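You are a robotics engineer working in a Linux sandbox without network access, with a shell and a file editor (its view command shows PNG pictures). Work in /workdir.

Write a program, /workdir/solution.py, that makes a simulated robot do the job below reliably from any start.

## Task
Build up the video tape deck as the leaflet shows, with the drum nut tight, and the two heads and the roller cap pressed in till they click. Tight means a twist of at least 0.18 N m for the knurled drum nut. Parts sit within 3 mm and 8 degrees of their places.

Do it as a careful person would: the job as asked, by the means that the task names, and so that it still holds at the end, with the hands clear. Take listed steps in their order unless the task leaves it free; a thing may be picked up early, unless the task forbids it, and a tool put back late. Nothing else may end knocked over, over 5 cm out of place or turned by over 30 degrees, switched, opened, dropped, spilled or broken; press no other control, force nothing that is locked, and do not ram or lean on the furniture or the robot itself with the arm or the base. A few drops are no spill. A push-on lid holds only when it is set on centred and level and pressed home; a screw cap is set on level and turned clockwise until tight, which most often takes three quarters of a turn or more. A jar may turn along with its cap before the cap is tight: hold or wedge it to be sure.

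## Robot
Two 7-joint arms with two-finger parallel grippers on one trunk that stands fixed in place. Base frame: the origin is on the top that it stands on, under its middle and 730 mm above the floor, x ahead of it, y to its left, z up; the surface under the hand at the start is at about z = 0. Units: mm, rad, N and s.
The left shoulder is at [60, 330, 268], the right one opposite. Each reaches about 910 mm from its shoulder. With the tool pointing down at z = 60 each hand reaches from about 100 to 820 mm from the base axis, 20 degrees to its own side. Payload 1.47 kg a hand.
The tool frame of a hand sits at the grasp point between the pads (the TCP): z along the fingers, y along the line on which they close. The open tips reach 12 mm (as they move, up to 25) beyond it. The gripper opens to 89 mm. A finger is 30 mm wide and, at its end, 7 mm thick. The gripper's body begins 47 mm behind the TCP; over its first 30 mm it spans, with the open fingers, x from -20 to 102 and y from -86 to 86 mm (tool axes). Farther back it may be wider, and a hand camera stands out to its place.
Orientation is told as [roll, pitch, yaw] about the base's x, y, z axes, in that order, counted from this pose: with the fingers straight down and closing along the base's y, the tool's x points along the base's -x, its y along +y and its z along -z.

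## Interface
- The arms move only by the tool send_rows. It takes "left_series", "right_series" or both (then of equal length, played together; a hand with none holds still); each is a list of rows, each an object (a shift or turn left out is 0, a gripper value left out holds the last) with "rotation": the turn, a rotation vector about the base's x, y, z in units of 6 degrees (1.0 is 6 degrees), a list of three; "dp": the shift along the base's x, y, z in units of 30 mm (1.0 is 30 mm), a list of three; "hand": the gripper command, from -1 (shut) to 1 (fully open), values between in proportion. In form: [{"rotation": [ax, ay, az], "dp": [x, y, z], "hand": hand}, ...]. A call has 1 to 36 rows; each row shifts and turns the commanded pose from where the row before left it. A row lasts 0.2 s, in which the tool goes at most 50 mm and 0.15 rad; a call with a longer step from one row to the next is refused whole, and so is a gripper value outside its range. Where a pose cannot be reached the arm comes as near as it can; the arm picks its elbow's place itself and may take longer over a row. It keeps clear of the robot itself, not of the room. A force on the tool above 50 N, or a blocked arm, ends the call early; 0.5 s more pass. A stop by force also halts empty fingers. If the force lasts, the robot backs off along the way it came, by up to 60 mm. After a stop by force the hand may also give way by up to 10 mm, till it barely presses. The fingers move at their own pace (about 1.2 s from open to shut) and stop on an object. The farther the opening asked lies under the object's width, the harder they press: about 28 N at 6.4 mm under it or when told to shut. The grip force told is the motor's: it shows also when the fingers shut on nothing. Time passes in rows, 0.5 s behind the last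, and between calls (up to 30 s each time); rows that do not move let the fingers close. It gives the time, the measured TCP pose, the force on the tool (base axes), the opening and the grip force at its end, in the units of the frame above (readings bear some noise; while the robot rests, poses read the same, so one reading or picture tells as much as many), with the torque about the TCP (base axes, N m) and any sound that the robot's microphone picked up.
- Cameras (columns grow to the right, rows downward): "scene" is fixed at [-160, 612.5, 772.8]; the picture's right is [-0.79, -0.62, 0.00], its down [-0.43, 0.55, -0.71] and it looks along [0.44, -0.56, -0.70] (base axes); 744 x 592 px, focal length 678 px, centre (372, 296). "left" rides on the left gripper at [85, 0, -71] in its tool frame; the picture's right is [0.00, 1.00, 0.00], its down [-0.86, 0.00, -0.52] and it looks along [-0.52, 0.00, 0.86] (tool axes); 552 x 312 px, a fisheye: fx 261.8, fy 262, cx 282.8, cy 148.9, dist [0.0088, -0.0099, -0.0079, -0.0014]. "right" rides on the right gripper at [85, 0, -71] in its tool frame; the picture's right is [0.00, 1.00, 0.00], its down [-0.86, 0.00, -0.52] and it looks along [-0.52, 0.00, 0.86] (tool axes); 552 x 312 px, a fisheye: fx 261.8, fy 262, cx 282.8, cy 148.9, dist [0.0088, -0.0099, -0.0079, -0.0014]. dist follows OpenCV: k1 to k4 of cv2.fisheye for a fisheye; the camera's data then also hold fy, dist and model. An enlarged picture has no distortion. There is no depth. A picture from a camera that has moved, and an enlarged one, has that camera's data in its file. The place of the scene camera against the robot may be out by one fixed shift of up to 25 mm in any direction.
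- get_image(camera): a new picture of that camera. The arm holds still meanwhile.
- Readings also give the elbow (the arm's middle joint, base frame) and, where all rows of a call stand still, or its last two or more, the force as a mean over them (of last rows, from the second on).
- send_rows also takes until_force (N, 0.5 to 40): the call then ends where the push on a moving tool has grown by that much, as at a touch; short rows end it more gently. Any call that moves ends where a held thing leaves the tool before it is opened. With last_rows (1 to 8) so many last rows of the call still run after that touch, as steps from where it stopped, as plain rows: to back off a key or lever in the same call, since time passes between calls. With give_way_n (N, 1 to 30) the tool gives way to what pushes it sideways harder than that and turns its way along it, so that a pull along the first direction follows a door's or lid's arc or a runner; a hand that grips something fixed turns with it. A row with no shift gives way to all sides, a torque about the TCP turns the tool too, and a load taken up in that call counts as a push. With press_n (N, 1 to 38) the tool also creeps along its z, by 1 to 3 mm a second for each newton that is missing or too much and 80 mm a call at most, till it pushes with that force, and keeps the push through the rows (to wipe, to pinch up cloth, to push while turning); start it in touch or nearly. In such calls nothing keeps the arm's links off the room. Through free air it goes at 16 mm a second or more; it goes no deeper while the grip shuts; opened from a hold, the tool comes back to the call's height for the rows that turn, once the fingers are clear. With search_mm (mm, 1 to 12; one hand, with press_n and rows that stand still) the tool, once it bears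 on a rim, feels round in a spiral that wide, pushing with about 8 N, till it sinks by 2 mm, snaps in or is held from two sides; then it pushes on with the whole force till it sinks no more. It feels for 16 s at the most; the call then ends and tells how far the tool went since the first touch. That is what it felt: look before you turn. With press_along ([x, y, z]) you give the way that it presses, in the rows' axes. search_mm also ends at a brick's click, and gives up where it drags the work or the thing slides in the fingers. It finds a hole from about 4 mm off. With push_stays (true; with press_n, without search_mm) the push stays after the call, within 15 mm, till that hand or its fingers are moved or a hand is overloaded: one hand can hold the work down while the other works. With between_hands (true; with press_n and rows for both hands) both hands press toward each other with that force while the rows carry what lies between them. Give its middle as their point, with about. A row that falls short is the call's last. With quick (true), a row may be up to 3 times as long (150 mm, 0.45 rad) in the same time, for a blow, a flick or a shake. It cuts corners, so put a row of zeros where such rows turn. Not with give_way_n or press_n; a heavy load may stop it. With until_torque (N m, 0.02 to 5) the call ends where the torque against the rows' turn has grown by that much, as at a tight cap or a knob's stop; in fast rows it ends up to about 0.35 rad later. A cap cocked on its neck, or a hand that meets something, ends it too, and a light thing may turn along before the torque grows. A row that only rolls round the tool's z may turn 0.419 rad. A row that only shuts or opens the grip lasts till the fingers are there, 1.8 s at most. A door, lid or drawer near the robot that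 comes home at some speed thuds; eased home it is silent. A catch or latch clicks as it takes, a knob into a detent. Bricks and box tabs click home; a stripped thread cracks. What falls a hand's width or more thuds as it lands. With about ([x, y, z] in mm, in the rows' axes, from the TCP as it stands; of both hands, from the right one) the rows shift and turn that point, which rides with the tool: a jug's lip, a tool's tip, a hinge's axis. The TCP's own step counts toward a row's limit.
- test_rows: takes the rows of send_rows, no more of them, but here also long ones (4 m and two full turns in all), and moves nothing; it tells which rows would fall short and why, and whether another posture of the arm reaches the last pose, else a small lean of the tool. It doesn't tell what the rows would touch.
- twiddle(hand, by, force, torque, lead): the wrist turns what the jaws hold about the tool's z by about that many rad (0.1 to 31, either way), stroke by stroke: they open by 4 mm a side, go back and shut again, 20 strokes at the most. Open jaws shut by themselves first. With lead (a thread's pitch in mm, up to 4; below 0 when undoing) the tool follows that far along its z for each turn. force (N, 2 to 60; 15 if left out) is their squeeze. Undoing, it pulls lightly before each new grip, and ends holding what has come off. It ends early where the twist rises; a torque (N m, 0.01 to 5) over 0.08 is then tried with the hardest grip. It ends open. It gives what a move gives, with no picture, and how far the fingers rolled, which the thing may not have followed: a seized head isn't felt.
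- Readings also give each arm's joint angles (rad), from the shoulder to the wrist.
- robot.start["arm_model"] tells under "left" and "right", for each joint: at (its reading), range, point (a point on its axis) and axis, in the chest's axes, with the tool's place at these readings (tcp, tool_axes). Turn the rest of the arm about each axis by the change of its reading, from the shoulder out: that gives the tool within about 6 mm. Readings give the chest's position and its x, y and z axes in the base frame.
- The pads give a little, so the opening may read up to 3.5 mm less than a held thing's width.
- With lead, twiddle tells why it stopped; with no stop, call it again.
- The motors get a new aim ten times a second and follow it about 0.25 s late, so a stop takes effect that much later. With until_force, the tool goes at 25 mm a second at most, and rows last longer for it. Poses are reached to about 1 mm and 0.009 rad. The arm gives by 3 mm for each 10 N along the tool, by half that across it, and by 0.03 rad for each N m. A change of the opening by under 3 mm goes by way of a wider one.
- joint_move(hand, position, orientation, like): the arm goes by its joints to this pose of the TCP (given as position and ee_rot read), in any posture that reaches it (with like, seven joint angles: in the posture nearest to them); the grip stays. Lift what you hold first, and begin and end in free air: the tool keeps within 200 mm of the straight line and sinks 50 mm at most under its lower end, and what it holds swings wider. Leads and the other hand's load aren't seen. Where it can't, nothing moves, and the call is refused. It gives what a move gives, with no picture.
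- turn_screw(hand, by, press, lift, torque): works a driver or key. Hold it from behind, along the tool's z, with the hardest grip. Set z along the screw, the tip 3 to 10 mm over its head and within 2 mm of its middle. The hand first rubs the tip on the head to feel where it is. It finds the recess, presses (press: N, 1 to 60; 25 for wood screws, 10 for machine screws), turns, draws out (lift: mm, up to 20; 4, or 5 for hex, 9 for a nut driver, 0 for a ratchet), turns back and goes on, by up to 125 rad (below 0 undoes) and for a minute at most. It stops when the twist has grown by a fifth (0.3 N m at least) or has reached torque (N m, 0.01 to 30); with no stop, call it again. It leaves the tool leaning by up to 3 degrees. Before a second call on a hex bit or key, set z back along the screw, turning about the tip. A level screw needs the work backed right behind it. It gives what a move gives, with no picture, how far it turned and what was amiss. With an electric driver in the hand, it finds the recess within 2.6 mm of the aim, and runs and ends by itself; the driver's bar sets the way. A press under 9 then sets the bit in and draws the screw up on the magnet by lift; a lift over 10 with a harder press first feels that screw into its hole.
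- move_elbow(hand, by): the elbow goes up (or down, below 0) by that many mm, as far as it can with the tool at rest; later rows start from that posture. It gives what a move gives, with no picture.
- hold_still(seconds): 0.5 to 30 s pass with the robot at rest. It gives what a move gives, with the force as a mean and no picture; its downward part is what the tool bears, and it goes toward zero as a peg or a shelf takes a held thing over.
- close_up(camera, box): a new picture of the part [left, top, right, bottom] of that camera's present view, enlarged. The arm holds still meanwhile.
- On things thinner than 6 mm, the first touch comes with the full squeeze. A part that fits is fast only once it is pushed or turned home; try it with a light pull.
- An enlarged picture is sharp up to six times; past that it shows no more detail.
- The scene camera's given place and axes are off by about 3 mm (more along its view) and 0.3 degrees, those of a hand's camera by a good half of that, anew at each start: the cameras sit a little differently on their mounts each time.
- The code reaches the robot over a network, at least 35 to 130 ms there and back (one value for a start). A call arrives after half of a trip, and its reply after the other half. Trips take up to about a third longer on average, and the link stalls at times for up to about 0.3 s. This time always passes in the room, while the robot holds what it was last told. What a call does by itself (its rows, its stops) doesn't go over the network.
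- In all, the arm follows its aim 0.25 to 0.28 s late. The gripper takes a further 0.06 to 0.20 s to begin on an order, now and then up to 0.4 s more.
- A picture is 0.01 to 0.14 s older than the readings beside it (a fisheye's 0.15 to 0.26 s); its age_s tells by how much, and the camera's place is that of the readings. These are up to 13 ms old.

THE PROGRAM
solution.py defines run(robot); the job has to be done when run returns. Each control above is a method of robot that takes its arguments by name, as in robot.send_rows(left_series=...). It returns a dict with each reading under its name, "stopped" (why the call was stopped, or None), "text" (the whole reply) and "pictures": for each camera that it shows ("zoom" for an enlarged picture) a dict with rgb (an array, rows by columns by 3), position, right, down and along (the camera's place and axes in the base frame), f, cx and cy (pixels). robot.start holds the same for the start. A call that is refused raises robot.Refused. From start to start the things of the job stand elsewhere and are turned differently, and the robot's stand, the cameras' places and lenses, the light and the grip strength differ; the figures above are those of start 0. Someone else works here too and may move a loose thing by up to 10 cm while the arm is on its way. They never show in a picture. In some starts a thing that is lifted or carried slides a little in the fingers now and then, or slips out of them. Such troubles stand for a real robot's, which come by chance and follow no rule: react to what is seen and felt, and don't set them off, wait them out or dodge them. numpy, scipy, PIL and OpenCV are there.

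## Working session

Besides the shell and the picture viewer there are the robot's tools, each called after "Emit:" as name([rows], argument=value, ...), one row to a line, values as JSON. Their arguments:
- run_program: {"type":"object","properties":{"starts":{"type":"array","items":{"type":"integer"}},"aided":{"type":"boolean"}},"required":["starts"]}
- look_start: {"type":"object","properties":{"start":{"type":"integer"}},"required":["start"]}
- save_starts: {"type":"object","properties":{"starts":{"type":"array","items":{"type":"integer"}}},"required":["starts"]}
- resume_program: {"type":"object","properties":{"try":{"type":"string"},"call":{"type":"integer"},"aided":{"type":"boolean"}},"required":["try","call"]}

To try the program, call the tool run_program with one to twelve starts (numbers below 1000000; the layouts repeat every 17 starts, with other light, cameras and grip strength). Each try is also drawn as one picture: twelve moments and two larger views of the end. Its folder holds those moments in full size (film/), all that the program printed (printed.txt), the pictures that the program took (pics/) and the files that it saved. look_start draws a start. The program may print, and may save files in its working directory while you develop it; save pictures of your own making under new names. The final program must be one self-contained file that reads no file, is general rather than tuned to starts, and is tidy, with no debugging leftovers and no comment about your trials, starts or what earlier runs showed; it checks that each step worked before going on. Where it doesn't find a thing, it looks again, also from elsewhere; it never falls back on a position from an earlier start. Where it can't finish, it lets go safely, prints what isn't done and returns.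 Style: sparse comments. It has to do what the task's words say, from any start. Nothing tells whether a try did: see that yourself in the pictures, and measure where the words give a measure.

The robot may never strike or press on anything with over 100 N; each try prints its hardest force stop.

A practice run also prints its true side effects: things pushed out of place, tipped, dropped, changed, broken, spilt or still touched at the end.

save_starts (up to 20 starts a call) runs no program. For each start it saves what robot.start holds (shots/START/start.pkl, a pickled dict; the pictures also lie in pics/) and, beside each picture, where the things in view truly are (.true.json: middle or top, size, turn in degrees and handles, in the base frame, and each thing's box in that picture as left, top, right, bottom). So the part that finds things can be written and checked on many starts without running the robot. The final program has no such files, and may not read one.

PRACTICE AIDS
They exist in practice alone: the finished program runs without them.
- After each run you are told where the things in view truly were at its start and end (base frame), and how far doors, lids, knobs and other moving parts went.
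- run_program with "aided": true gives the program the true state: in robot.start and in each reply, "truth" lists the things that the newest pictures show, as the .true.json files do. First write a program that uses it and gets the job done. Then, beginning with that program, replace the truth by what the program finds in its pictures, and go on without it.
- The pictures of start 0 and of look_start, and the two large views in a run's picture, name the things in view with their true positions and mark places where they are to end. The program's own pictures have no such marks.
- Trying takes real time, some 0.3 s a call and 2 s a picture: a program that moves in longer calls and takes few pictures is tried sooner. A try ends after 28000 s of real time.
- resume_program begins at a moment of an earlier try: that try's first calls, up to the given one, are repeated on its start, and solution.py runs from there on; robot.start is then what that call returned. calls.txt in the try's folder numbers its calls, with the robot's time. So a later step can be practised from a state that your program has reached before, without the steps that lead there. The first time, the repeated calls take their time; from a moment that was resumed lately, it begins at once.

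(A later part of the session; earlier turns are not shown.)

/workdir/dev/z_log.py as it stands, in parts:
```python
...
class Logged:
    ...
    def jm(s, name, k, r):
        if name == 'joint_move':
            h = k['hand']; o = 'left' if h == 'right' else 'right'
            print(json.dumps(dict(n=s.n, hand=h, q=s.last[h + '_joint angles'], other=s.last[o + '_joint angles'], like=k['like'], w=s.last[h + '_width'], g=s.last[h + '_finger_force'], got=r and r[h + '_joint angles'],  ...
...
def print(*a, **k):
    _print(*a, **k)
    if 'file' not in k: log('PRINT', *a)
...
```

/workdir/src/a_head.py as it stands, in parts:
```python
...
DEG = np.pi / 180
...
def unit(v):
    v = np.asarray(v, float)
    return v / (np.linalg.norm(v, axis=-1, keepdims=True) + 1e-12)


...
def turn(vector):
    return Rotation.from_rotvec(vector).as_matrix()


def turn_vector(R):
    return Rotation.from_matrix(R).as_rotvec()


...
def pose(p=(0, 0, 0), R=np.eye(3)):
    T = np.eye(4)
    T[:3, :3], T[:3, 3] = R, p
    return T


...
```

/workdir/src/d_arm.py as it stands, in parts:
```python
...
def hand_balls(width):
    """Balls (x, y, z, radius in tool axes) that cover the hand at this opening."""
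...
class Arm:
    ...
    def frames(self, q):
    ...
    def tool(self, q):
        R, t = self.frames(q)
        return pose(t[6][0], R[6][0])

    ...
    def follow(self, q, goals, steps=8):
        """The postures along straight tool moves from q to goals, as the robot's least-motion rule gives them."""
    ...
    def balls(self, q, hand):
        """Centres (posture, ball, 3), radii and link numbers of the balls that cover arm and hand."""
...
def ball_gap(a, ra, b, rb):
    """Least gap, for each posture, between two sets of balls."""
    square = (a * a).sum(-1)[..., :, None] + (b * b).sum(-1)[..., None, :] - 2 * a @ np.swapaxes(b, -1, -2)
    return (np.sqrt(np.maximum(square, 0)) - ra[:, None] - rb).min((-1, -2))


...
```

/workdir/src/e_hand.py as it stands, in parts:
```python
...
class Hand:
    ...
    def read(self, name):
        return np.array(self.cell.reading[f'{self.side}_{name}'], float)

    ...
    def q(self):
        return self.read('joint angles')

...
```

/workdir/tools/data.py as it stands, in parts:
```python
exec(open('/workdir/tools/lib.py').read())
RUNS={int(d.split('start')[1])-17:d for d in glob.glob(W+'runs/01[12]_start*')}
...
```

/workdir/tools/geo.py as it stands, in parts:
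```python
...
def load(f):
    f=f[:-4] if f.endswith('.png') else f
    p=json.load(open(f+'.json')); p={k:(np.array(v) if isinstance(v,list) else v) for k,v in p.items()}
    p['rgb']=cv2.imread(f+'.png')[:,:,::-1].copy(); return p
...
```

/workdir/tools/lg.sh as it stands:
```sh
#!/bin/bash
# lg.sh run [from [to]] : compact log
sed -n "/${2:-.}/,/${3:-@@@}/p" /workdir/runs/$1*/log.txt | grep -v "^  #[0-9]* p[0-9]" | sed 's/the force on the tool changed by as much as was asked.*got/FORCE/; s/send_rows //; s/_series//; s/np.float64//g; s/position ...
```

```bash
cd /workdir && W=200 tools/lg.sh 015_start41 '>> inspect' '>> survey' | head -50; cat > /tmp/a.py <<'E'
exec(open('/workdir/tools/lib.py').read())
J=[dict(json.loads(l),run=f.split('/')[1]) for f in glob.glob('runs/015_*/jm.txt') for l in open(f)]
print(len(J),sum(j['got'] is None for j in J))
for held in (0,1):
    K=[j for j in J if (j['g']>5)==held]; print('held',held,len(K),sum(j['got'] is None for j in K))
bad=[j for j in J if j['got'] is not None and abs(np.subtract(j['got'],j['like'])).max()>.1]
print('off posture',len(bad),[ (j['run'][-2:],j['n'],round(abs(np.subtract(j['got'],j['like'])).max(),2)) for j in bad][:30])
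E
python3 /tmp/a.py
```

```text
>> inspect sound head
 #63 120s joint_move hand=left -> [487.8 266.2 144.5] F[1.0 -0.3 0.3] M[0.03 0.03 0.0] w89.0 g0 
 pin 1 1 [515.64 218.11 15. ] lean 0 share 0.98 edges 0.97
 #66 125s joint_move hand=left -> [345.9 151.8 230.4] F[0.2 -0.2 -0.4] M[-0.02 -0.02 0.03] w89.0 g0 
 #67 128s joint_move hand=left -> [432.2 72.6 136.9] F[-0.1 0.7 -0.3] M[0.01 -0.02 0.0] w89.0 g0 
 pin 2 1 [515.6 218.03 14.99] lean 0 share 0.65 edges 0.68
 plan left seat ('6.4' 'pitch -15' array([ -0.  -11.35 41.6 ]) (26.0)) 2s
>> take sound head
 #70 135s left=2 -> [432.1 72.9 136.8] F[0.6 0.9 0.0] M[0.04 0.0 0.0] w39.7 g0 
 #71 137s joint_move hand=left -> [492.2 77.3 200.4] F[0.8 -0.4 0.7] M[-0.07 0.01 0.03] w39.7 g0 
 #72 139s joint_move hand=left -> [347.0 261.6 216.8] F[0.1 0.0 0.3] M[-0.02 0.01 -0.02] w39.7 g0 
 #73 140s joint_move hand=left -> [574.7 272.4 340.1] F[0.2 0.4 0.3] M[-0.02 -0.01 0.02] w39.7 g0 
 #74 142s joint_move hand=left -> [504.7 230.9 130.7] F[0.4 0.3 -0.4] M[0.05 -0.02 0.03] w39.7 g0 
 #75 145s left=14 until_force=5 -> [503.3 232.0 63.1] F[0.8 0.3 0.9] M[0.03 -0.01 -0.01] w39.7 g0 
 #78 147s left=1 -> [503.3 231.9 63.3] F[0.6 0.4 0.5] M[0.0 0.01 0.0] w39.7 g0 
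 #79 148s left=1 -> [504.8 231.1 63.3] F[-0.4 0.8 -0.8] M[-0.02 0.01 -0.02] w39.7 g0 
 #80 150s left=5 until_force=5 -> [508.5 226.9 41.3] F[0.4 1.1 -0.8] M[0.01 0.0 0.02] w39.7 g0 
 #81 151s left=2 -> [508.7 226.7 40.9] F[0.3 -0.1 0.1] M[0.05 0.0 -0.04] w25.8 g28 
 #82 156s left=23 until_force=12 -> [508.6 226.5 152.7] F[-0.5 0.2 -0.1] M[0.06 0.0 -0.03] w25.8 g28 
>> place sound head
 #83 159s joint_move hand=left -> [647.2 266.3 357.3] F[1.7 0.7 0.3] M[-0.02 0.0 0.02] w0.1 g23 heard: thud | stopped (left hand): the held thing left the tool; the commanded pose is now the measured 
PRINT sound head: the arm was stopped on its way
>> back_off
 #85 162s left=2 -> [647.2 266.3 357.2] F[-0.2 1.0 0.1] M[-0.02 0.01 -0.02] w9.9 g0 
>> survey
>> inspect sound head
 #115 234s joint_move hand=right -> [478.8 -136.3 841.2] F[0.4 -0.8 0.4] M[0.04 0.0 0.0] w89.0 g0 
 #116 236s joint_move hand=right -> [126.1 -132.8 1075.4] F[-0.5 -0.3 -0.2] M[0.01 0.01 -0.01] w89.0 g0 
 #117 238s joint_move hand=right -> [-273.2 -276.2 1086.4] F[0.8 0.5 -0.3] M[0.03 -0.01 -0.05] w89.0 g0 
 #118 240s joint_move hand=right -> [-389.7 -121.9 891.6] F[1.0 1.4 -0.8] M[0.06 0.04 0.01] w89.0 g0 
 #119 242s joint_move hand=right -> [-486.6 -347.5 408.1] F[0.6 0.4 0.7] M[-0.02 0.01 0.01] w89.0 g0 
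 #120 244s joint_move hand=right -> [-139.6 -453.3 157.7] F[-0.4 -0.5 0.1] M[0.04 0.01 -0.05] w89.0 g0 
 pin 1 1 [-108.62 -536.69 9.02] lean 90 share 0.65 edges 0.18
>> survey
>> inspect sound head
 #157 325s joint_move hand=left -> [590.8 45.5 347.7] F[0.1 0.7 0.5] M[0.02 0.03 0.01] w9.9 g0 
 #158 327s joint_move hand=left -> [168.7 4.0 172.7] F[-0.2 0.0 0.1] M[-0.01 0.02 0.0] w9.9 g0 
 pin 1 1 [153.26 -32.07 43.02] lean 90 share 0.04 edges 0.15
>> survey
>> inspect sound head
 #190 390s joint_move hand=left -> [447.1 119.5 745.2] F[0.3 -0.9 0.2] M[0.0 0.0 -0.02] w9.9 g0 
 #191 392s joint_move hand=left -> [299.7 9.7 1030.1] F[0.7 0.0 0.8] M[0.03 0.01 -0.01] w9.9 g0 
 #192 394s joint_move hand=left -> [-295.7 352.4 1094.4] F[-0.3 -0.2 0.5] M[0.01 0.02 0.0] w9.9 g0 
 #193 396s joint_move hand=left -> [-362.3 47.2 841.7] F[0.4 -0.3 0.5] M[-0.02 0.04 -0.01] w9.9 g0 
 #194 398s joint_move hand=left -> [-352.0 84.5 264.6] F[-0.1 0.7 0.0] M[-0.01 -0.01 -0.02] w9.9 g0 
 #195 399s joint_move hand=left -> [-372.6 56.8 295.7] F[-0.1 -0.8 0.2] M[0.02 -0.02 -0.01] w9.9 g0 
 #196 401s joint_move hand=left -> [-78.7 239.8 391.0] F[-0.3 0.5 0.4] M[0.0 0.0 -0.02] w9.9 g0 
 #197 403s joint_move hand=left -> [-87.1 264.8 157.6] F[-0.3 0.8 -0.1] M[0.01 0.0 -0.01] w9.9 g0 
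 pin 1 1 [ -9.11 324.95 9.02] lean 90 share 0.56 edges 0.27
 #200 408s joint_move hand=left -> [-287.3 294.0 195.1] F[-0.3 0.2 0.9] M[-0.02 0.02 0.03] w9.9 g0 
2640 186
held 0 2254 5
held 1 386 181
off posture 197 [('37', 42, np.float64(0.12)), ('37', 80, np.float64(0.48)), ('37', 110, np.float64(0.7)), ('37', 113, np.float64(0.59)), ('37', 115, np.float64(1.18)), ('37', 244, np.float64(0.18)), ('37', 251, np.float64(0.12)), ('37', 286, np.float64(0.11)), ('37', 289, np.float64(0.11)), ('37', 296, np.float64(0.16)), ('37', 329, np.float64(0.12)), ('37', 334, np.float64(0.12)), ('37', 414, np.float64(0.13)), ('37', 415, np.float64(0.1)), ('37', 444, np.float64(0.2)), ('37', 695, np.float64(0.1)), ('37', 710, np.float64(0.1)), ('37', 738, np.float64(0.13)), ('37', 774, np.float64(0.11)), ('37', 852, np.float64(0.12)), ('37', 1059, np.float64(0.12)), ('40', 32, np.float64(0.11)), ('40', 47, np.float64(0.11)), ('40', 51, np.float64(0.1)), ('40', 100, np.float64(0.1)), ('40', 101, np.float64(0.13)), ('40', 102, np.float64(0.13)), ('40', 181, np.float64(2.69)), ('40', 187, np.float64(0.16)), ('40', 581, np.float64(0.15))]
```

```bash
cd /workdir && cat > /tmp/a.py <<'E'
exec(open('/workdir/tools/lib.py').read())
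J=[dict(json.loads(l),run=f.split('/')[1]) for f in glob.glob('runs/015_*/jm.txt') for l in open(f)]
rows=[];seen=set()
for j in J:
    if j['g']<5: continue
    key=(tuple(np.round(j['q'],1)),tuple(np.round(j['like'],1)))
    if key in seen: continue
    seen.add(key)
    arm=ARMS[j['hand']]; q=np.linspace(j['q'],j['like'],41); R,t=arm.frames(q); R=R[6]; p=t[6]
    up=R[:,2,:]
    d0=np.arccos(np.clip(up@up[0],-1,1))/DEG; d1=np.arccos(np.clip(up@up[-1],-1,1))/DEG
    # deviation from the great circle / slerp
    tw=turn_vector(R[-1]@R[0].T); S=turn(np.linspace(0,1,41)[:,None]*tw)@R[0]
    dev=np.arccos(np.clip((S[:,2,:]*up).sum(1),-1,1)).max()/DEG
    rows.append((j['got'] is not None,d0.max(),d0[-1],d0.max()-d0[-1],np.minimum(d0,d1).max(),dev,abs(q[-1]-q[0]).max(),np.linalg.norm(tw),0 if j['got'] is None else abs(np.subtract(j['got'],j['like'])).max(), j['dt'] or 0))
A=np.array(rows,float)
names='ok maxtilt endtilt excess minboth dev dq twist off dt'.split()
for k,n in enumerate(names[1:],1):
    a,b=A[A[:,0]==1,k],A[A[:,0]==0,k]
    print(n,'ok',np.percentile(a,[0,50,90,97,100]),'refused',np.percentile(b,[0,3,10,50,100]))
print(A[(A[:,0]==1)&(A[:,3]>12)])
print(A[(A[:,0]==0)&(A[:,3]<15)][:25])
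E
python3 /tmp/a.py
```

```text
maxtilt ok [  0.06  20.65  58.39  81.79 100.  ] refused [  8.49  18.8   26.12  58.47 160.08]
endtilt ok [  0.01  20.43  58.39  81.79 100.  ] refused [  0.23  10.15  21.89  57.21 160.08]
excess ok [ 0.    0.    3.17  8.04 17.16] refused [ 0.    0.    0.    0.   29.42]
minboth ok [ 0.04 11.39 30.67 40.01 56.21] refused [ 8.49 10.05 17.64 30.95 86.1 ]
dev ok [ 0.    2.54  8.06 12.16 23.04] refused [ 0.49  0.89  4.68 11.22 95.34]
dq ok [0.01 0.72 1.5  2.07 2.88] refused [0.53 0.76 0.92 1.22 4.19]
twist ok [0.   0.83 1.6  2.48 3.02] refused [0.24 0.67 0.93 1.58 3.14]
off ok [0.   0.03 0.08 0.11 0.31] refused [0. 0. 0. 0. 0.]
dt ok [1.   2.1  3.1  3.89 5.5 ] refused [0. 0. 0. 0. 0.]
[[ 1.   27.39 10.23 17.16 21.54 23.04  1.76  0.83  0.02  3.8 ]
 [ 1.   29.36 13.21 16.15 20.78 22.59  2.02  1.29  0.03  4.  ]]
[[ 0.   64.11 64.11  0.   32.06  0.49  0.53  1.26  0.    0.  ]
 [ 0.   52.74 52.74  0.   34.46 13.18  1.1   1.73  0.    0.  ]
 [ 0.   52.42 52.42  0.   35.36 13.56  1.06  1.83  0.    0.  ]
 [ 0.   54.22 54.19  0.03 34.99 13.87  1.19  1.75  0.    0.  ]
 [ 0.   53.96 53.95  0.01 36.06 14.16  1.18  1.85  0.    0.  ]
 [ 0.   53.69 53.68  0.   37.28 14.52  1.16  1.96  0.    0.  ]
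 [ 0.   53.39 53.39  0.   38.4  14.96  1.14  2.06  0.    0.  ]
 [ 0.   53.07 53.07  0.   39.4  15.48  1.14  2.17  0.    0.  ]
 [ 0.   49.59 49.59  0.   27.52  5.06  0.71  1.47  0.    0.  ]
 [ 0.   54.48 54.44  0.04 40.19 16.08  1.2   2.19  0.    0.  ]
 [ 0.   76.9  76.9   0.   44.15  6.46  1.09  2.02  0.    0.  ]
 [ 0.   81.5  81.5   0.   47.87  5.9   1.22  2.24  0.    0.  ]
 [ 0.   80.24 80.24  0.   47.11  6.36  1.08  2.24  0.    0.  ]
 [ 0.   67.14 67.14  0.   39.24  8.48  1.09  1.88  0.    0.  ]
 [ 0.   87.45 87.45  0.   53.13  5.94  1.31  2.5   0.    0.  ]
 [ 0.   62.84 62.84  0.   30.42 22.82  1.55  1.1   0.    0.  ]
 [ 0.   43.06 43.06  0.   21.28 13.98  1.28  0.79  0.    0.  ]
 [ 0.   57.13 57.13  0.   29.63 12.75  1.54  1.    0.    0.  ]
 [ 0.   51.61 51.61  0.   26.28 12.52  1.28  0.91  0.    0.  ]
 [ 0.   60.02 60.02  0.   31.11  8.22  1.9   1.06  0.    0.  ]
 [ 0.   59.54 59.54  0.   32.94 12.87  1.04  1.43  0.    0.  ]
 [ 0.   60.52 60.47  0.05 32.82 13.66  1.12  1.45  0.    0.  ]
 [ 0.   59.85 59.82  0.03 47.78 19.54  1.53  2.68  0.    0.  ]
 [ 0.   65.71 65.71  0.   33.56  5.46  1.18  1.43  0.    0.  ]
 [ 0.   30.34 30.34  0.   18.4   7.98  1.15  1.19  0.    0.  ]]
```

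```bash
cd /workdir && cat > /tmp/a.py <<'E'
exec(open('/workdir/tools/lib.py').read())
J=[dict(json.loads(l),run=f.split('/')[1]) for f in glob.glob('runs/015_*/jm.txt') for l in open(f)]
rows=[];seen=set();meta=[]
for j in J:
    if j['g']<5: continue
    key=(tuple(np.round(j['q'],1)),tuple(np.round(j['like'],1)))
    if key in seen: continue
    seen.add(key)
    arm=ARMS[j['hand']]; q=np.linspace(j['q'],j['like'],41); R,t=arm.frames(q); R=R[6]; p=t[6]
    share=((p-p[0])@unit(p[-1]-p[0])).clip(0,np.linalg.norm(p[-1]-p[0]))
    astray=np.linalg.norm(p-p[0]-share[:,None]*unit(p[-1]-p[0]),axis=1).max()
    sink=min(p[0,2],p[-1,2])-p[:,2].min()
    tw=turn_vector(R[-1]@R[0].T); S=turn(np.linspace(0,1,41)[:,None]*tw)@R[0]
    dev=np.arccos(np.clip((S[:,:,2]*R[:,:,2]).sum(1),-1,1)).max()/DEG
    devR=np.linalg.norm(turn_vector(S.transpose(0,2,1)@R),axis=1).max()/DEG
    lin=np.linalg.norm(p-np.linspace(p[0],p[-1],41),axis=1).max()
    rows.append((j['got'] is not None,astray,sink,dev,devR,lin,np.linalg.norm(p[-1]-p[0]),p[0,2],p[-1,2],np.arccos(-R[:,2,2]).max()/DEG,*abs(q[-1]-q[0]))); meta.append((j['run'][-2:],j['n'],j['hand']))
A=np.array(rows,float)
names='ok astray sink dev devR lin dist z0 z1 tilt q1 q2 q3 q4 q5 q6 q7'.split()
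for k,n in enumerate(names[1:],1):
    a,b=A[A[:,0]==1,k],A[A[:,0]==0,k]
    print(n,'ok',np.percentile(a,[0,50,90,97,100]),'refused',np.percentile(b,[0,3,10,50,100]))
from collections import Counter
print(Counter((m[0],m[1]) for m,a in zip(meta,A) if not a[0]))
E
python3 /tmp/a.py
```

```text
astray ok [  0.    22.99  73.83  99.96 128.26] refused [ 13.96  30.95  36.16  67.09 131.46]
sink ok [ 0.    0.    0.    0.92 23.86] refused [0.   0.   0.   0.   0.71]
dev ok [ 0.    2.55  8.09 13.44 24.13] refused [ 0.59  2.18  4.33 10.95 47.95]
devR ok [  0.     2.8    8.58  14.32 179.12] refused [  0.82   2.19   5.05  12.33 179.5 ]
lin ok [  0.01  25.95  77.24 102.35 137.2 ] refused [ 20.8   34.69  50.29  74.83 173.16]
dist ok [  1.56 225.85 418.29 494.58 734.16] refused [ 48.24 140.79 159.5  311.65 613.67]
z0 ok [136.73 159.7  368.   592.   890.62] refused [140.36 140.36 140.41 321.35 612.54]
z1 ok [136.85 159.44 370.38 591.95 890.99] refused [140.34 140.34 141.4  324.57 941.75]
tilt ok [nan nan nan nan nan] refused [ 13.19  26.    52.5   67.01 138.33]
q1 ok [0.   0.34 0.88 1.25 2.15] refused [0.   0.11 0.22 0.53 1.87]
q2 ok [0.   0.15 0.58 0.98 1.32] refused [0.   0.02 0.07 0.29 1.11]
q3 ok [0.   0.33 1.08 1.54 2.55] refused [0.01 0.05 0.1  0.41 2.27]
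q4 ok [0.   0.32 0.83 1.11 1.4 ] refused [0.02 0.03 0.04 0.19 1.25]
q5 ok [0.   0.22 0.84 1.03 1.51] refused [0.01 0.09 0.59 1.1  2.55]
q6 ok [0.   0.15 0.66 0.89 1.1 ] refused [0.04 0.13 0.27 0.91 1.68]
q7 ok [0.   0.33 1.07 1.76 2.88] refused [0.   0.04 0.09 0.61 4.19]
Counter({('40', 87): 17, ('40', 86): 12, ('37', 488): 10, ('39', 78): 9, ('39', 77): 8, ('39', 293): 8, ('39', 291): 7, ('43', 139): 7, ('37', 489): 5, ('37', 719): 5, ('39', 292): 5, ('43', 137): 5, ('38', 154): 5, ('40', 83): 4, ('40', 160): 4, ('34', 667): 4, ('40', 85): 3, ('34', 666): 3, ('43', 698): 3, ('40', 84): 2, ('34', 177): 2, ('43', 483): 2, ('43', 583): 2, ('43', 697): 2, ('37', 413): 1, ('40', 116): 1, ('40', 117): 1, ('40', 118): 1, ('40', 163): 1, ('40', 164): 1, ('34', 178): 1, ('34', 203): 1, ('39', 79): 1, ('39', 547): 1, ('43', 138): 1, ('43', 142): 1, ('43', 178): 1})/tmp/a.py:17: RuntimeWarning: invalid value encountered in arccos
  rows.append((j['got'] is not None,astray,sink,dev,devR,lin,np.linalg.norm(p[-1]-p[0]),p[0,2],p[-1,2],np.arccos(-R[:,2,2]).max()/DEG,*abs(q[-1]-q[0]))); meta.append((j['run'][-2:],j['n'],j['hand']))
```

```bash
cd /workdir && cat >> /tmp/a.py <<'E'
print(names)
last=None
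for m,a in zip(meta,A):
    if a[7]<200 and a[8]<200 and a[6]>100 and (not a[0] and m!=last or a[0] and a[3]>6): print(m[:2],a.round(1))
    last=m
E
python3 /tmp/a.py 2>/dev/null | tail -n +18 | sed 's/  */ /g'
```

```text
['ok', 'astray', 'sink', 'dev', 'devR', 'lin', 'dist', 'z0', 'z1', 'tilt', 'q1', 'q2', 'q3', 'q4', 'q5', 'q6', 'q7']
('37', 344) [ 1. 77.4 0. 8.1 8.1 77.7 386.5 151.4 150.3 8. 2.1 0.3 1.1 1.1 0.1 0.3 0.8]
('40', 294) [ 1. 63.2 0. 8.3 8.3 64.2 328.7 151.7 151.2 8.3 0.6 0.3 1.2 1.1 0. 0.3 0.1]
('40', 486) [ 1. 58.4 0. 8.5 8.5 58.4 288.1 140.4 141.6 8.6 0.8 0.2 1.1 1.1 0.1 0.3 0.4]
('35', 124) [ 1. 74. 0. 6.1 7.7 74. 213.5 145.8 145.7 6.2 0.6 1. 0.5 0.8 0.9 0. 0.6]
('34', 179) [ 1. 29.9 0. 6.5 6.9 37.5 158.1 173.5 148.5 60. 0.8 0.1 0.2 0.3 1. 0.7 2. ]
('34', 596) [ 1. 49.7 0. 8. 8. 49.9 265.7 144.3 143.1 7.9 0.9 0.2 1.2 1. 0.1 0.2 0.6]
('34', 887) [ 1. 119.1 0. 14.3 15.5 137.2 445.3 159.9 158.6 24.9 0.5 1.2 1.1 0.9 0.6 0.2 1. ]
('43', 484) [ 1. 100.1 0. 22.5 22.6 112.6 337.2 144.7 172.5 29.6 0.7 1. 2. 0.6 0.1 0.3 0.1]
('43', 583) [ 0. 116.3 0. 13.1 13.3 118.7 237.3 159.7 159.2 13.2 1.1 0.7 1.5 0.2 0.6 0.2 0.1]
('38', 463) [ 1. 25.9 0. 8.6 8.6 28.8 262.8 138.1 138.6 8.6 1.3 0.2 1.2 1.2 0. 0.2 1.1]
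('38', 640) [ 1. 66.6 0. 7.5 7.7 70.1 296.2 150.4 150.1 7.5 0.4 0.1 1.1 0.8 0.3 0.2 0.1]
```

```bash
cd /workdir && cat > /tmp/b.py <<'E'
exec(open('/workdir/tools/lib.py').read())
for run,lo,hi in (('40',81,85),('39',75,78),('39',289,292),('43',135,138),('38',152,155),('37',486,489)):
    k=0
    for l in open('runs/015_start%s/jm.txt'%run):
        j=json.loads(l)
        if lo<=j['n']<=hi and j['g']>5 and k<4:
            k+=1; arm=ARMS[j['hand']]; A,B=arm.tool(j['q']),arm.tool(j['like'])
            print(run,j['n'],j['hand'],'ok ' if j['got'] else 'REF',np.array(j['q']),A[:3,3].round(),'%.0f'%(np.arccos(-A[2,2])/DEG),'->',np.array(j['like']),B[:3,3].round(),'%.0f'%(np.arccos(-B[2,2])/DEG))
E
python3 /tmp/b.py | sed 's/  */ /g'
```

```text
40 83 left REF [-0.84 0.46 1.85 2.39 2.6 -0.96 1.88] [260. 152. 149.] 0 -> [-1.2 -0.09 1.98 2.07 1.6 0.08 1.89] [532. -64. 326.] 59
40 83 left REF [-0.84 0.46 1.85 2.39 2.6 -0.96 1.88] [260. 152. 149.] 0 -> [-1.31 -0.01 2.13 2.08 1.49 0.04 1.96] [524. -72. 341.] 60
40 83 left REF [-0.84 0.46 1.85 2.39 2.6 -0.96 1.88] [260. 152. 149.] 0 -> [-1.25 -0.05 2.05 2.07 1.55 0.06 0.35] [528. -69. 334.] 60
40 83 left REF [-0.84 0.46 1.85 2.39 2.6 -0.96 1.88] [260. 152. 149.] 0 -> [-1.2 -0.09 1.98 2.07 1.6 0.08 1.89] [532. -64. 326.] 59
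39 77 left ok [-0.35 0.36 0.49 1.9 2.63 -1. 1.88] [458. 391. 152.] 15 -> [-0.73 0.04 1.44 1.74 2.12 -0.97 1.91] [549. 194. 428.] 56
39 77 left REF [-0.64 0.04 1.36 1.74 2.12 -0.97 1.92] [550. 194. 428.] 57 -> [-0.35 0.21 1.26 1.9 1.01 -0.05 1.84] [ 554. -121. 429.] 69
39 77 left REF [-0.64 0.04 1.36 1.74 2.12 -0.97 1.92] [550. 194. 428.] 57 -> [-0.38 0.29 1.31 1.89 0.9 -0.03 1.92] [ 553. -132. 424.] 69
39 77 left REF [-0.64 0.04 1.36 1.74 2.12 -0.97 1.92] [550. 194. 428.] 57 -> [-0.93 -0.15 1.77 1.88 1.38 0.03 1.58] [ 525. -124. 458.] 70
39 291 left REF [-0.76 -0.51 1.23 2.46 -2.55 -0.95 2.4 ] [240. 151. 140.] 0 -> [-0.35 -0.15 1.11 2.31 -1.39 -0.04 2.37] [ 405. -105. 260.] 52
39 291 left REF [-0.76 -0.51 1.23 2.46 -2.55 -0.95 2.4 ] [240. 151. 140.] 0 -> [-0.33 -0.15 1.08 2.31 -1.38 -0.04 2.23] [ 406. -105. 264.] 52
39 291 left REF [-0.76 -0.51 1.23 2.46 -2.55 -0.95 2.4 ] [240. 151. 140.] 0 -> [-0.31 -0.16 1.06 2.31 -1.37 -0.04 2.09] [ 407. -105. 267.] 53
39 291 left REF [-0.76 -0.51 1.23 2.46 -2.55 -0.95 2.4 ] [240. 151. 140.] 0 -> [-0.27 -0.17 1.02 2.31 -1.36 -0.04 2.48] [ 407. -105. 273.] 53
43 137 left REF [ 0.64 -0.62 -0.66 2.74 2.69 -0.96 2.33] [213. 387. 147.] 0 -> [ 0.27 -0.7 0.18 2.69 1.71 0.07 2.02] [467. 210. 349.] 66
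43 137 left REF [ 0.64 -0.62 -0.66 2.74 2.69 -0.96 2.33] [213. 387. 147.] 0 -> [ 0.33 -0.65 0.12 2.7 1.65 0.03 2.07] [471. 213. 325.] 62
43 137 left REF [ 0.64 -0.62 -0.66 2.74 2.69 -0.96 2.33] [213. 387. 147.] 0 -> [-0.01 0.49 1.5 1.91 2.48 -1.24 0.57] [252. 3. 233.] 8
43 137 left REF [ 0.64 -0.62 -0.66 2.74 2.69 -0.96 2.33] [213. 387. 147.] 0 -> [ 0.16 0.27 1.26 2.14 2.74 -1.12 -0.14] [184. 60. 176.] 11
38 154 left REF [ 0.93 -0.54 -0.7 2.68 2.72 -0.93 1.19] [240. 341. 146.] 0 -> [-0.08 -0.5 0.4 2.49 1.64 0.02 1.48] [536. 250. 373.] 65
38 154 left REF [ 0.93 -0.54 -0.7 2.68 2.72 -0.93 1.19] [240. 341. 146.] 0 -> [-0.09 -0.55 0.39 2.48 1.7 0.05 -0.13] [530. 249. 397.] 68
38 154 left REF [ 0.93 -0.54 -0.7 2.68 2.72 -0.93 1.19] [240. 341. 146.] 0 -> [-0.06 -0.44 0.39 2.49 1.58 -0.01 -0.04] [541. 251. 348.] 61
38 154 left REF [ 0.93 -0.54 -0.7 2.68 2.72 -0.93 1.19] [240. 341. 146.] 0 -> [-0.04 0.54 0.75 1.7 2.72 -1.06 -0.58] [440. 130. 146.] 0
37 488 left REF [-0.84 -0.41 1.11 2.49 -2.67 -0.9 -1.9 ] [268. 209. 140.] 0 -> [-0.4 0.03 1.04 2.2 -1.57 0.05 -1.27] [482. -67. 264.] 53
37 488 left REF [-0.84 -0.41 1.11 2.49 -2.67 -0.9 -1.9 ] [268. 209. 140.] 0 -> [-0.43 0.06 1.08 2.2 -1.6 0.06 -1.12] [480. -69. 259.] 52
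37 488 left REF [-0.84 -0.41 1.11 2.49 -2.67 -0.9 -1.9 ] [268. 209. 140.] 0 -> [-0.27 -0.02 0.89 2.21 -1.47 0.02 -1.34] [489. -62. 283.] 54
37 488 left REF [-0.84 -0.41 1.11 2.49 -2.67 -0.9 -1.9 ] [268. 209. 140.] 0 -> [-0.3 -0.02 0.92 2.21 -1.49 0.02 -1.2 ] [488. -63. 280.] 54
```

```bash
cd /workdir && grep -n "above 50\|50 N\|force stop\|blocked" runs/015_start41/log.txt | cut -c1-420 | head -5; for s in 34 35 37 38 39 40 41 43; do grep -H "heard: [^s]" runs/015_start$s/log.txt | cut -c1-260; done; echo; W=190 tools/lg.sh 015_start34 '>> take sound' 'PRINT' | head -32
```

```text
730:  #848 1753s joint_move hand=right position=[149.26, -471.85, 681.52] -> [-113.0, -477.9, 502.8] F[0.2, 0.1, -0.2] M[0.0, 0.03, 0.05] w31.9 g0 stops so far: 1, the hardest at 50 N | stopped (right hand): the force on the tool passed its limit at 50 N (the readings are from after the stop); the commanded pose is now the measured one
731:  #849 1756s joint_move hand=right position=[141.83, -315.82, 666.26] -> [141.2, -316.2, 666.1] F[0.2, -0.5, 0.2] M[-0.01, -0.02, -0.02] w31.9 g0 stops so far: 1, the hardest at 50 N
732:  #850 1758s joint_move hand=right position=[215.45, -392.44, 479.37] -> [215.4, -393.5, 478.9] F[-0.2, -0.7, 1.2] M[-0.03, -0.04, -0.01] w31.9 g0 stops so far: 1, the hardest at 50 N
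733:  #851 1761s joint_move hand=right position=[198.32, -80.29, 311.32] -> [197.6, -80.3, 311.4] F[-0.4, -0.4, -0.2] M[0.02, 0.03, -0.01] w31.9 g0 stops so far: 1, the hardest at 50 N
734:  #852 stops so far: 1, the hardest at 50 N
runs/015_start41/log.txt:  #83 159s joint_move hand=left position=[647.05, 266.08, 357.0] -> [647.2, 266.3, 357.3] F[1.7, 0.7, 0.3] M[-0.02, 0.0, 0.02] w0.1 g23 heard: thud | stopped (left hand): the held thing left the tool; the commanded pose is now the meas

>> take sound head
 #70 145s left=2 -> [300.0 349.8 520.3] F[-0.1 0.9 -0.1] M[0.0 0.01 -0.05] w40.1 g0 
 #71 150s joint_move hand=left -> [409.6 170.6 128.7] F[0.3 0.4 0.7] M[0.03 -0.02 -0.05] w40.1 g0 
 #72 154s left=16 until_force=5 -> [410.5 171.3 51.8] F[0.4 0.4 0.4] M[-0.02 0.01 0.03] w40.1 g0 
 #75 156s left=1 -> [410.4 171.4 51.9] F[-0.4 0.0 -0.5] M[0.03 -0.02 0.07] w40.1 g0 
 #76 157s left=3 until_force=5 -> [410.8 170.8 38.0] F[0.0 -0.6 0.7] M[0.0 0.0 -0.03] w40.1 g0 
 #77 158s left=2 -> [410.7 170.9 37.8] F[-0.2 0.5 0.2] M[0.01 0.0 0.0] w26.0 g28 
 #78 164s left=24 until_force=12 -> [410.0 171.1 153.1] F[-0.6 0.0 0.4] M[0.01 0.0 -0.05] w26.0 g28 
>> set_down sound head
 #79 165s joint_move hand=left -> [388.4 262.2 154.8] F[0.7 -0.2 -0.1] M[0.03 -0.02 0.0] w26.0 g28 
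 held [-0.0 -0.1 -0.5] [[0.6 -0.8 2.0]] [0.68 0.68 0.7 0.64]
 #82 171s left=21 until_force=5 -> [388.3 260.2 49.2] F[0.5 0.9 0.2] M[0.0 0.01 -0.01] w26.0 g28 
 #83 173s left=5 press_n=2 press_along=[0 0 -1] -> [388.5 259.9 47.7] F[-0.9 0.2 0.9] M[-0.02 0.01 0.03] w26.0 g27 
 #84 174s left=1 -> [388.5 260.0 47.7] F[0.0 -0.5 -0.4] M[-0.03 0.02 0.0] w26.0 g28 
 #85 175s left=2 -> [388.7 261.0 47.4] F[-0.9 -0.2 -0.4] M[0.03 0.0 0.02] w40.0 g0 
 #86 176s left=3 until_force=5 -> [389.5 260.0 61.0] F[0.0 -0.5 0.8] M[0.0 -0.01 -0.02] w40.0 g0 
 #87 180s left=14 until_force=12 -> [388.8 259.1 128.8] F[-0.5 0.2 -1.5] M[-0.03 -0.01 -0.01] w40.0 g0 
>> inspect sound head
 #88 182s joint_move hand=left -> [542.2 145.2 212.0] F[-0.3 0.6 0.0] M[-0.01 0.01 -0.02] w40.0 g0 
 #89 184s joint_move hand=left -> [362.0 211.4 148.6] F[-0.6 0.5 -0.7] M[-0.03 -0.01 -0.01] w40.0 g0 
 pin 1 1 [388.92 259.84 18.02] lean 90 share 0.90 edges 0.67
 #92 188s joint_move hand=left -> [575.4 -31.3 447.2] F[0.1 0.7 1.5] M[-0.02 0.07 -0.01] w40.0 g0 
 #93 190s joint_move hand=left -> [472.0 -197.1 482.7] F[-0.5 -0.2 -0.8] M[0.0 -0.01 0.03] w40.0 g0 
 #94 192s joint_move hand=left -> [359.7 94.3 139.6] F[0.0 -0.7 -0.2] M[-0.01 0.03 0.02] w40.0 g0 
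 pin 2 1 [388.88 259.85 18.02] lean 90 share 0.70 edges 0.61
 plan left stand ('8.6' 'pitch 60' array([ 0.  21.26 39.27]) (26.0)) 5s
>> take sound head
 #97 200s left=2 -> [359.9 94.4 139.5] F[0.9 -0.3 -0.9] M[0.0 -0.01 0.02] w40.0 g0 
 #98 203s joint_move hand=left -> [408.6 232.3 131.2] F[-0.1 -0.1 -1.2] M[-0.01 -0.01 0.0] w40.0 g0 
 #99 207s left=16 until_force=5 -> [409.5 232.2 56.6] F[1.5 -0.1 -0.9] M[0.0 -0.02 -0.02] w40.0 g0 
 #102 209s left=1 -> [408.4 232.2 56.2] F[0.5 -0.7 0.4] M[0.04 -0.01 -0.03] w40.0 g0 
 #103 210s left=4 until_force=5 -> [403.0 239.9 40.0] F[-1.1 -0.8 -0.2] M[0.01 -0.03 0.03] w40.0 g0 
```

```bash
cd /workdir && grep -n -B9 -A2 "PRINT drum nut" runs/015_start34/log.txt | grep -v " p[0-9][0-9][0-9] " | sed 's/np.float64//g; s/  */ /g; s/, / /g'| cut -c1-170; grep -A12 ">> inspect drum nut" runs/015_start34/log.txt | grep "pin\|plan" | cut -c1-150; echo; grep -B14 -m1 "PRINT drum nut" runs/015_start35/log.txt | grep -v " p[0-9][0-9][0-9] " | sed 's/np.float64//g; s/  */ /g; s/, / /g'| cut -c1-170
```

```text
407- #374 737s send_rows left_series=2 -> [338.8 276.4 128.8] F[-0.5 -0.3 0.2] M[0.01 -0.01 -0.01] w40.4 g0 
408- #375 739s joint_move hand=left position=[388.67 58.46 547.63] -> [388.1 58.2 547.5] F[-0.2 -0.2 0.1] M[0.01 -0.02 0.02] w40.4 g0 
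409- #376 741s joint_move hand=left position=[534.58 71.97 414.82] -> [534.1 72.0 414.8] F[0.1 0.1 -0.5] M[-0.02 0.0 0.0] w40.4 g0 
410- #377 744s joint_move hand=left position=[171.09 276.41 128.5] -> [171.1 276.7 128.5] F[-0.3 0.4 -0.1] M[0.02 0.04 0.01] w40.4 g0 
411- #378 747s send_rows left_series=16 until_force=5 -> [171.0 276.3 48.5] F[-0.4 -0.3 0.1] M[-0.01 0.02 -0.03] w40.4 g0 
413- #381 749s send_rows left_series=1 -> [170.8 276.5 48.7] F[0.0 0.6 -0.4] M[0.04 0.03 0.03] w40.4 g0 
414- #382 751s send_rows left_series=5 until_force=5 -> [171.4 276.2 36.7] F[-0.5 0.6 -0.7] M[0.0 0.04 0.03] w40.4 g0 left hand out of reach approached as far as the arm 
415- #383 753s send_rows left_series=2 -> [171.4 276.4 38.2] F[-0.1 -0.9 -0.3] M[0.01 0.0 0.01] w0.0 g22 stopped in row 2 (left hand): the held thing left the tool; the c
416:PRINT drum nut: the fingers did not get hold of it
417->> back_off
418- #385 756s send_rows left_series=2 -> [172.1 276.1 39.1] F[0.9 0.5 2.0] M[-0.02 0.01 0.0] w9.6 g0 
   pin 1 1 [171.22 276.15   7.02] lean 0 share 0.74 edges 0.63
   pin 2 1 [171.09 276.41   7.02] lean 0 share 0.74 edges 0.61
   plan left seat ('8.4', 'pitch 0', array([ 0.  ,  0.  , 28.55]), np.float64(26.0)) 1s
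   pin 1 1 [158.44 271.92   7.02] lean 0 share 0.74 edges 0.63
   pin 2 1 [158.57 271.87   7.01] lean 0 share 0.75 edges 0.60
   plan left seat None 0s
   plan right seat None 0s
   plan left stand ('8.7', 'pitch -15', array([-6.35,  0.  , 31.6 ]), np.float64(26.0)) 6s
   pin 1 1 [370.31 280.59  16.02] lean 0 share 0.90 edges 0.67
   pin 2 1 [370.24 280.73  16.03] lean 0 share 0.80 edges 0.60
   plan left seat ('3.1', 'pitch 0', array([ 0.  ,  0.  , 28.55]), np.float64(26.0)) 1s

 plan left move ('5.8' 'pitch -75' array([-18.71 0.  24.84]) (26.0)) 1s
>> take drum nut
 #318 616s send_rows left_series=2 -> [299.8 350.1 520.3] F[-0.1 -0.8 -0.5] M[0.0 0.01 0.03] w40.1 g0 
 #319 618s joint_move hand=left position=[419.24 538.36 581.94] -> [419.1 538.6 582.1] F[0.3 0.7 -0.3] M[-0.01 -0.02 -0.01] w40.1 g0 
 #320 620s joint_move hand=left position=[649.45 351.98 581.1] -> [650.0 351.8 581.6] F[0.3 -0.3 0.2] M[0.0 0.0 0.03] w40.1 g0 
 #321 622s joint_move hand=left position=[475.85 -75.44 393.98] -> [477.0 -75.2 393.9] F[-0.3 -0.6 0.3] M[0.01 -0.01 -0.01] w40.1 g0 
 #322 624s joint_move hand=left position=[81.1 8.78 247.62] -> [81.0 9.1 247.9] F[-0.7 0.9 0.0] M[0.0 -0.03 0.01] w40.1 g0 
 #323 626s joint_move hand=left position=[500.36 45.05 386.74] -> [500.8 45.9 387.1] F[-0.3 -0.5 -0.5] M[0.0 0.0 0.02] w40.1 g0 
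 #324 628s joint_move hand=left position=[179.58 349.27 131.74] -> [179.4 349.9 131.8] F[0.3 -0.2 -0.8] M[0.01 -0.02 0.01] w40.1 g0 
 #325 632s send_rows left_series=15 until_force=5 -> [179.5 349.4 61.9] F[0.0 0.0 0.2] M[0.0 -0.01 0.02] w40.1 g0 
 #328 634s send_rows left_series=1 -> [179.9 349.7 60.8] F[0.3 -0.6 -0.1] M[-0.01 -0.01 0.01] w40.1 g0 
 #329 635s send_rows left_series=6 until_force=5 -> [177.5 349.6 57.4] F[-0.1 -0.9 -0.3] M[0.02 0.01 -0.01] w40.2 g0 left hand out of reach approached as far as the arm c
 #330 637s send_rows left_series=2 -> [177.5 349.6 57.4] F[0.1 -0.4 0.0] M[0.01 0.01 -0.01] w0.1 g21 
PRINT drum nut: the fingers did not get hold of it
```

```bash
cd /workdir && for s in 34 35 37 38 39 40 41 43; do echo $s $(grep -c "out of reach" runs/015_start$s/log.txt); done; grep -h "out of reach" runs/015_start3[45]/log.txt | sed 's/.* g[0-9]* //' | sort | uniq -c | cut -c1-400; grep -h "out of reach" runs/015_start{37,38,39,40,41,43}/log.txt | cut -c1-330 | head -8; sed -n 722,730p runs/015_start41/log.txt | cut -c1-140; grep '"n": 84[678],' runs/015_start41/jm.txt | cut -c1-400
```

```text
34 1
35 14
37 0
38 0
39 0
40 0
41 22
43 0
      2 left hand out of reach, approached as far as the arm can: row 2 (row 2: the arm would meet the robot's body; short by 3.0 mm and 0.0 rad)
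      5 left hand out of reach, approached as far as the arm can: row 2 (row 2: the arm would meet the robot's body; short by 4.0 mm and 0.0 rad)
      2 left hand out of reach, approached as far as the arm can: row 2 (row 2: the arm would meet the robot's body; short by 5.0 mm and 0.0 rad)
      1 left hand out of reach, approached as far as the arm can: row 3 (row 3: the arm would meet the robot's body; short by 4.0 mm and 0.0 rad)
      4 left hand out of reach, approached as far as the arm can: row 3 (row 3: the arm would meet the robot's body; short by 5.0 mm and 0.0 rad)
      1 left hand out of reach, approached as far as the arm can: row 4 (row 4: the arm would meet the robot's body; short by 4.0 mm and 0.0 rad)
  #423 897s send_rows right_series=14 until_force=5 -> [-44.3, -314.6, 115.6] F[0.0, -0.6, -0.4] M[0.04, 0.01, 0.02] w31.9 g0 right hand out of reach, approached as far as the arm can: row 5 (row 5: the arm would meet the robot's body; short by 5.0 mm and 0.0 rad)
  #426 899s send_rows right_series=7 -> [-44.4, -314.5, 115.6] F[0.6, -0.1, -0.2] M[-0.04, 0.0, -0.01] w31.9 g0 right hand out of reach, approached as far as the arm can: row 1 (row 1: the arm would meet the robot's body; short by 7.0 mm and 0.0 rad)
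  #427 899s send_rows right_series=7 -> [-44.4, -314.5, 115.6] F[0.0, 0.0, -0.5] M[-0.03, 0.01, -0.01] w31.9 g0 right hand out of reach, approached as far as the arm can: row 1 (row 1: the arm would meet the robot's body; short by 7.0 mm and 0.0 rad)
  #428 900s send_rows right_series=7 -> [-44.4, -314.5, 115.6] F[0.4, 0.3, -0.2] M[-0.01, 0.02, 0.0] w31.9 g0 right hand out of reach, approached as far as the arm can: row 1 (row 1: the arm would meet the robot's body; short by 7.0 mm and 0.0 rad)
  #429 901s send_rows right_series=7 -> [-44.4, -314.5, 115.6] F[-0.2, 0.8, -0.7] M[-0.01, -0.01, 0.03] w31.9 g0 right hand out of reach, approached as far as the arm can: row 1 (row 1: the arm would meet the robot's body; short by 7.0 mm and 0.0 rad)
  #430 902s send_rows right_series=7 -> [-44.4, -314.5, 115.6] F[-0.3, 0.9, -1.2] M[-0.03, 0.01, -0.01] w31.9 g0 right hand out of reach, approached as far as the arm can: row 1 (row 1: the arm would meet the robot's body; short by 7.0 mm and 0.0 rad)
  #431 902s send_rows right_series=7 -> [-44.4, -314.5, 115.6] F[-0.4, -0.6, 0.1] M[0.01, -0.03, 0.02] w31.9 g0 right hand out of reach, approached as far as the arm can: row 1 (row 1: the arm would meet the robot's body; short by 8.0 mm and 0.0 rad)
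  #432 903s send_rows right_series=7 -> [-44.4, -314.5, 115.6] F[-0.9, 0.2, 0.0] M[0.01, -0.02, 0.0] w31.9 g0 right hand out of reach, approached as far as the arm can: row 1 (row 1: the arm would meet the robot's body; short by 7.0 mm and 0.0 rad)
  #842 1740s joint_move hand=right position=[-144.57, -380.57, 533.79] -> [-144.8, -380.9, 533.3] F[0.1, 0.0, 0.4] M[0.0, -0.03, 0.0] w31.9 
  #843 1743s joint_move hand=right position=[-148.26, -471.75, 159.36] -> [-147.6, -471.7, 159.1] F[0.0, -0.6, -0.1] M[0.01, -0.01, 0.01] w3
  #845 p216 right
   pin 1 1 [ -92.1  -539.35    9.02] lean 90 share 0.41 edges 0.14
>> survey
   REFUSED joint_move {'hand': 'right', 'position': [-32.18, -167.3, 538.9]} it found no way there; nothing moved
  #846 1750s joint_move hand=right position=[-41.87, -332.17, 168.7] -> [-41.4, -332.1, 168.4] F[0.2, 0.2, -0.4] M[0.03, 0.02, -0.02] w31.9 
  #847 1752s joint_move hand=right position=[-158.65, -420.02, 422.91] -> [-158.6, -420.3, 422.1] F[1.2, -0.5, 0.6] M[-0.02, -0.02, -0.01] w
  #848 1753s joint_move hand=right position=[149.26, -471.85, 681.52] -> [-113.0, -477.9, 502.8] F[0.2, 0.1, -0.2] M[0.0, 0.03, 0.05] w31.9 
{"n": 846, "hand": "right", "q": [-2.552, -0.377, -0.407, 2.646, 0.377, 1.274, -2.398], "other": [-0.621, -0.73, 0.119, 1.742, 0.093, 2.121, -0.483], "like": [-2.5294340535996973, -0.5800986443957565, -1.0024940048048456, 2.6998920437613636, -0.0659421978044144, 1.7097679534224675, -0.8355211863190104], "w": 31.9, "g": 0.0, "got": [-2.506, -0.6, -1.026, 2.7, -0.079, 1.71, -0.815], "dt": 6.0}
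{"n": 847, "hand": "right", "q": [-2.506, -0.6, -1.026, 2.7, -0.079, 1.71, -0.815], "other": [-0.621, -0.73, 0.119, 1.742, 0.093, 2.121, -0.483], "like": [-2.40127811941392, -0.942950766680764, -0.37510674207698397, 2.222507993756269, 0.07327500174191484, 1.6345785341866346, -0.7252903415395768], "w": 31.9, "g": 0.0, "got": [-2.363, -0.956, -0.391, 2.225, 0.054, 1.63, -0.7], "dt": 2.20000000000004
{"n": 848, "hand": "right", "q": [-2.363, -0.956, -0.391, 2.225, 0.054, 1.63, -0.7], "other": [-0.621, -0.73, 0.119, 1.742, 0.093, 2.121, -0.483], "like": [-2.273122185228143, -1.3058028889657716, 0.2522805206508777, 1.7451239437511743, 0.2124922012882441, 1.5593891149508017, -0.6150594967601433], "w": 31.9, "g": 0.1, "got": [-2.145, -0.991, -0.143, 2.077, -0.077, 1.63, -0.518], "dt": 1.2999999999
```

```bash
cd /workdir && cat > /tmp/b.py <<'E'
exec(open('/workdir/tools/lib.py').read())
j=[json.loads(l) for l in open('runs/015_start41/jm.txt') if '"n": 848,' in l][0]
arm=ARMS['right']
for q in np.r_[np.linspace(j['q'],j['like'],7),[j['got']]]:
    c,r,l=arm.balls(q,hand_balls(32)); k=(c[0][:,1]-r).argmin(); print(arm.tool(q)[:3,3].round(),'min y',(c[0][k,1]-r[k]).round(),l[k],c[0][k].round())
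# self gaps
def gaps(arm,q,w):
    c,r,l=arm.balls(q,hand_balls(w)); out=[]
    for a,b in ((0,6),(0,5),(0,4),(0,3),(1,6),(1,5),(1,4),(2,6),(3,6),(4,6)):
        out.append(ball_gap(c[:,l==a],r[l==a],c[:,(l==b)&(r<(35 if a==4 else 99))],r[(l==b)&(r<(35 if a==4 else 99))])[0])
    base=np.hypot(c[0][:,0]-60,c[0][:,1]-arm.shoulder[1])-r
    out.append(base[(l==6)&(c[0][:,2]-r<150)].min() if ((l==6)&(c[0][:,2]-r<150)).any() else 999)
    return np.array(out)
for run,f,p in (('34',None,(171.4,276.2,36.7)),('35',None,(177.5,349.6,57.4)),('41',None,(-44.3,-314.6,115.6))):
    for f in sorted(glob.glob('runs/015_start%s/p*.json'%run)):
        d=json.load(open(f))
        if d['note'].startswith('take') and (d['call']in(380,327,425)):
            arm=ARMS[d['cam']]; q=np.array(d['q'][d['cam']]); T=arm.tool(q); q2=arm.follow(q,pose(p,T[:3,:3]))[0][0,-1]
            print(run,q2,gaps(arm,q2,40).round()); print(T[:3,:3])
G=[]
for f in glob.glob('runs/015_*/jm.txt'):
    for l in open(f):
        j=json.loads(l)
        G.append(gaps(ARMS[j['hand']],np.array(j['q']),j['w']))
G=np.array(G); print(np.sort(G,0)[:6].round())
E
python3 /tmp/b.py
```

```text
[-159. -420.  422.] min y -490.0 6 [-190. -465.  521.]
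[-138. -439.  480.] min y -505.0 6 [-151. -480.  584.]
[-104. -455.  535.] min y -515.0 6 [ -98. -490.  642.]
[ -56. -467.  585.] min y -520.0 6 [ -32. -495.  692.]
[   3. -475.  628.] min y -519.0 6 [  44. -494.  731.]
[  72. -476.  661.] min y -511.0 6 [ 130. -486.  758.]
[ 149. -472.  682.] min y -501.0 6 [ 161. -497.  667.]
[-113. -478.  503.] min y -558.0 6 [-109. -533.  601.]
34 [ 1.01 -0.24 -0.42  2.95  2.9  -0.43  2.65] [ 23.  23.  91. 103.  95.  80.  85. 201. 137.  76.  75.]
[[ 0.26 -0.97  0.  ]
 [-0.97 -0.26  0.  ]
 [ 0.   -0.   -1.  ]]
35 [ 1.35  0.94 -1.5   2.69 -2.42 -1.03  1.82] [ 34.  87. 167. 142. 150. 140. 147. 179.  85.  60.  86.]
[[ 0.81 -0.39 -0.44]
 [-0.34 -0.92  0.19]
 [-0.48 -0.   -0.88]]
41 [-1.33 -0.51 -1.74  2.59  2.78 -1.13 -2.64] [ 30.  94. 156. 163. 135. 141. 140. 168.  75.  50.  80.]
[[-0.82  0.04  0.57]
 [ 0.01  1.   -0.05]
 [-0.57 -0.04 -0.82]]
[[ 16.  30.  71. 120.  23.  48.  19.  50.   9.  17.  81.]
 [ 17.  53.  75. 124.  24.  48.  39.  51.   9.  17.  83.]
 [ 18.  53.  84. 125.  25.  55.  39.  51.   9.  17.  86.]
 [ 23.  59.  85. 126.  25.  57.  45.  85.  33.  28.  92.]
 [ 26.  63.  91. 126.  26.  63.  60.  89.  35.  35.  92.]
 [ 29.  63.  91. 127.  26.  64.  68. 100.  35.  36.  92.]]
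```

```bash
cd /workdir && python3 - <<'E'
import cv2,numpy as np
a=cv2.imread('runs/015_start41/pics/000_scene.png'); b=cv2.imread('runs/015_start35/pics/000_scene.png')
cv2.imwrite('out/m.png',np.hstack([cv2.resize(x,None,fx=.85,fy=.85,interpolation=cv2.INTER_AREA) for x in (a,b)]))
E
```

```text
(no output)
```

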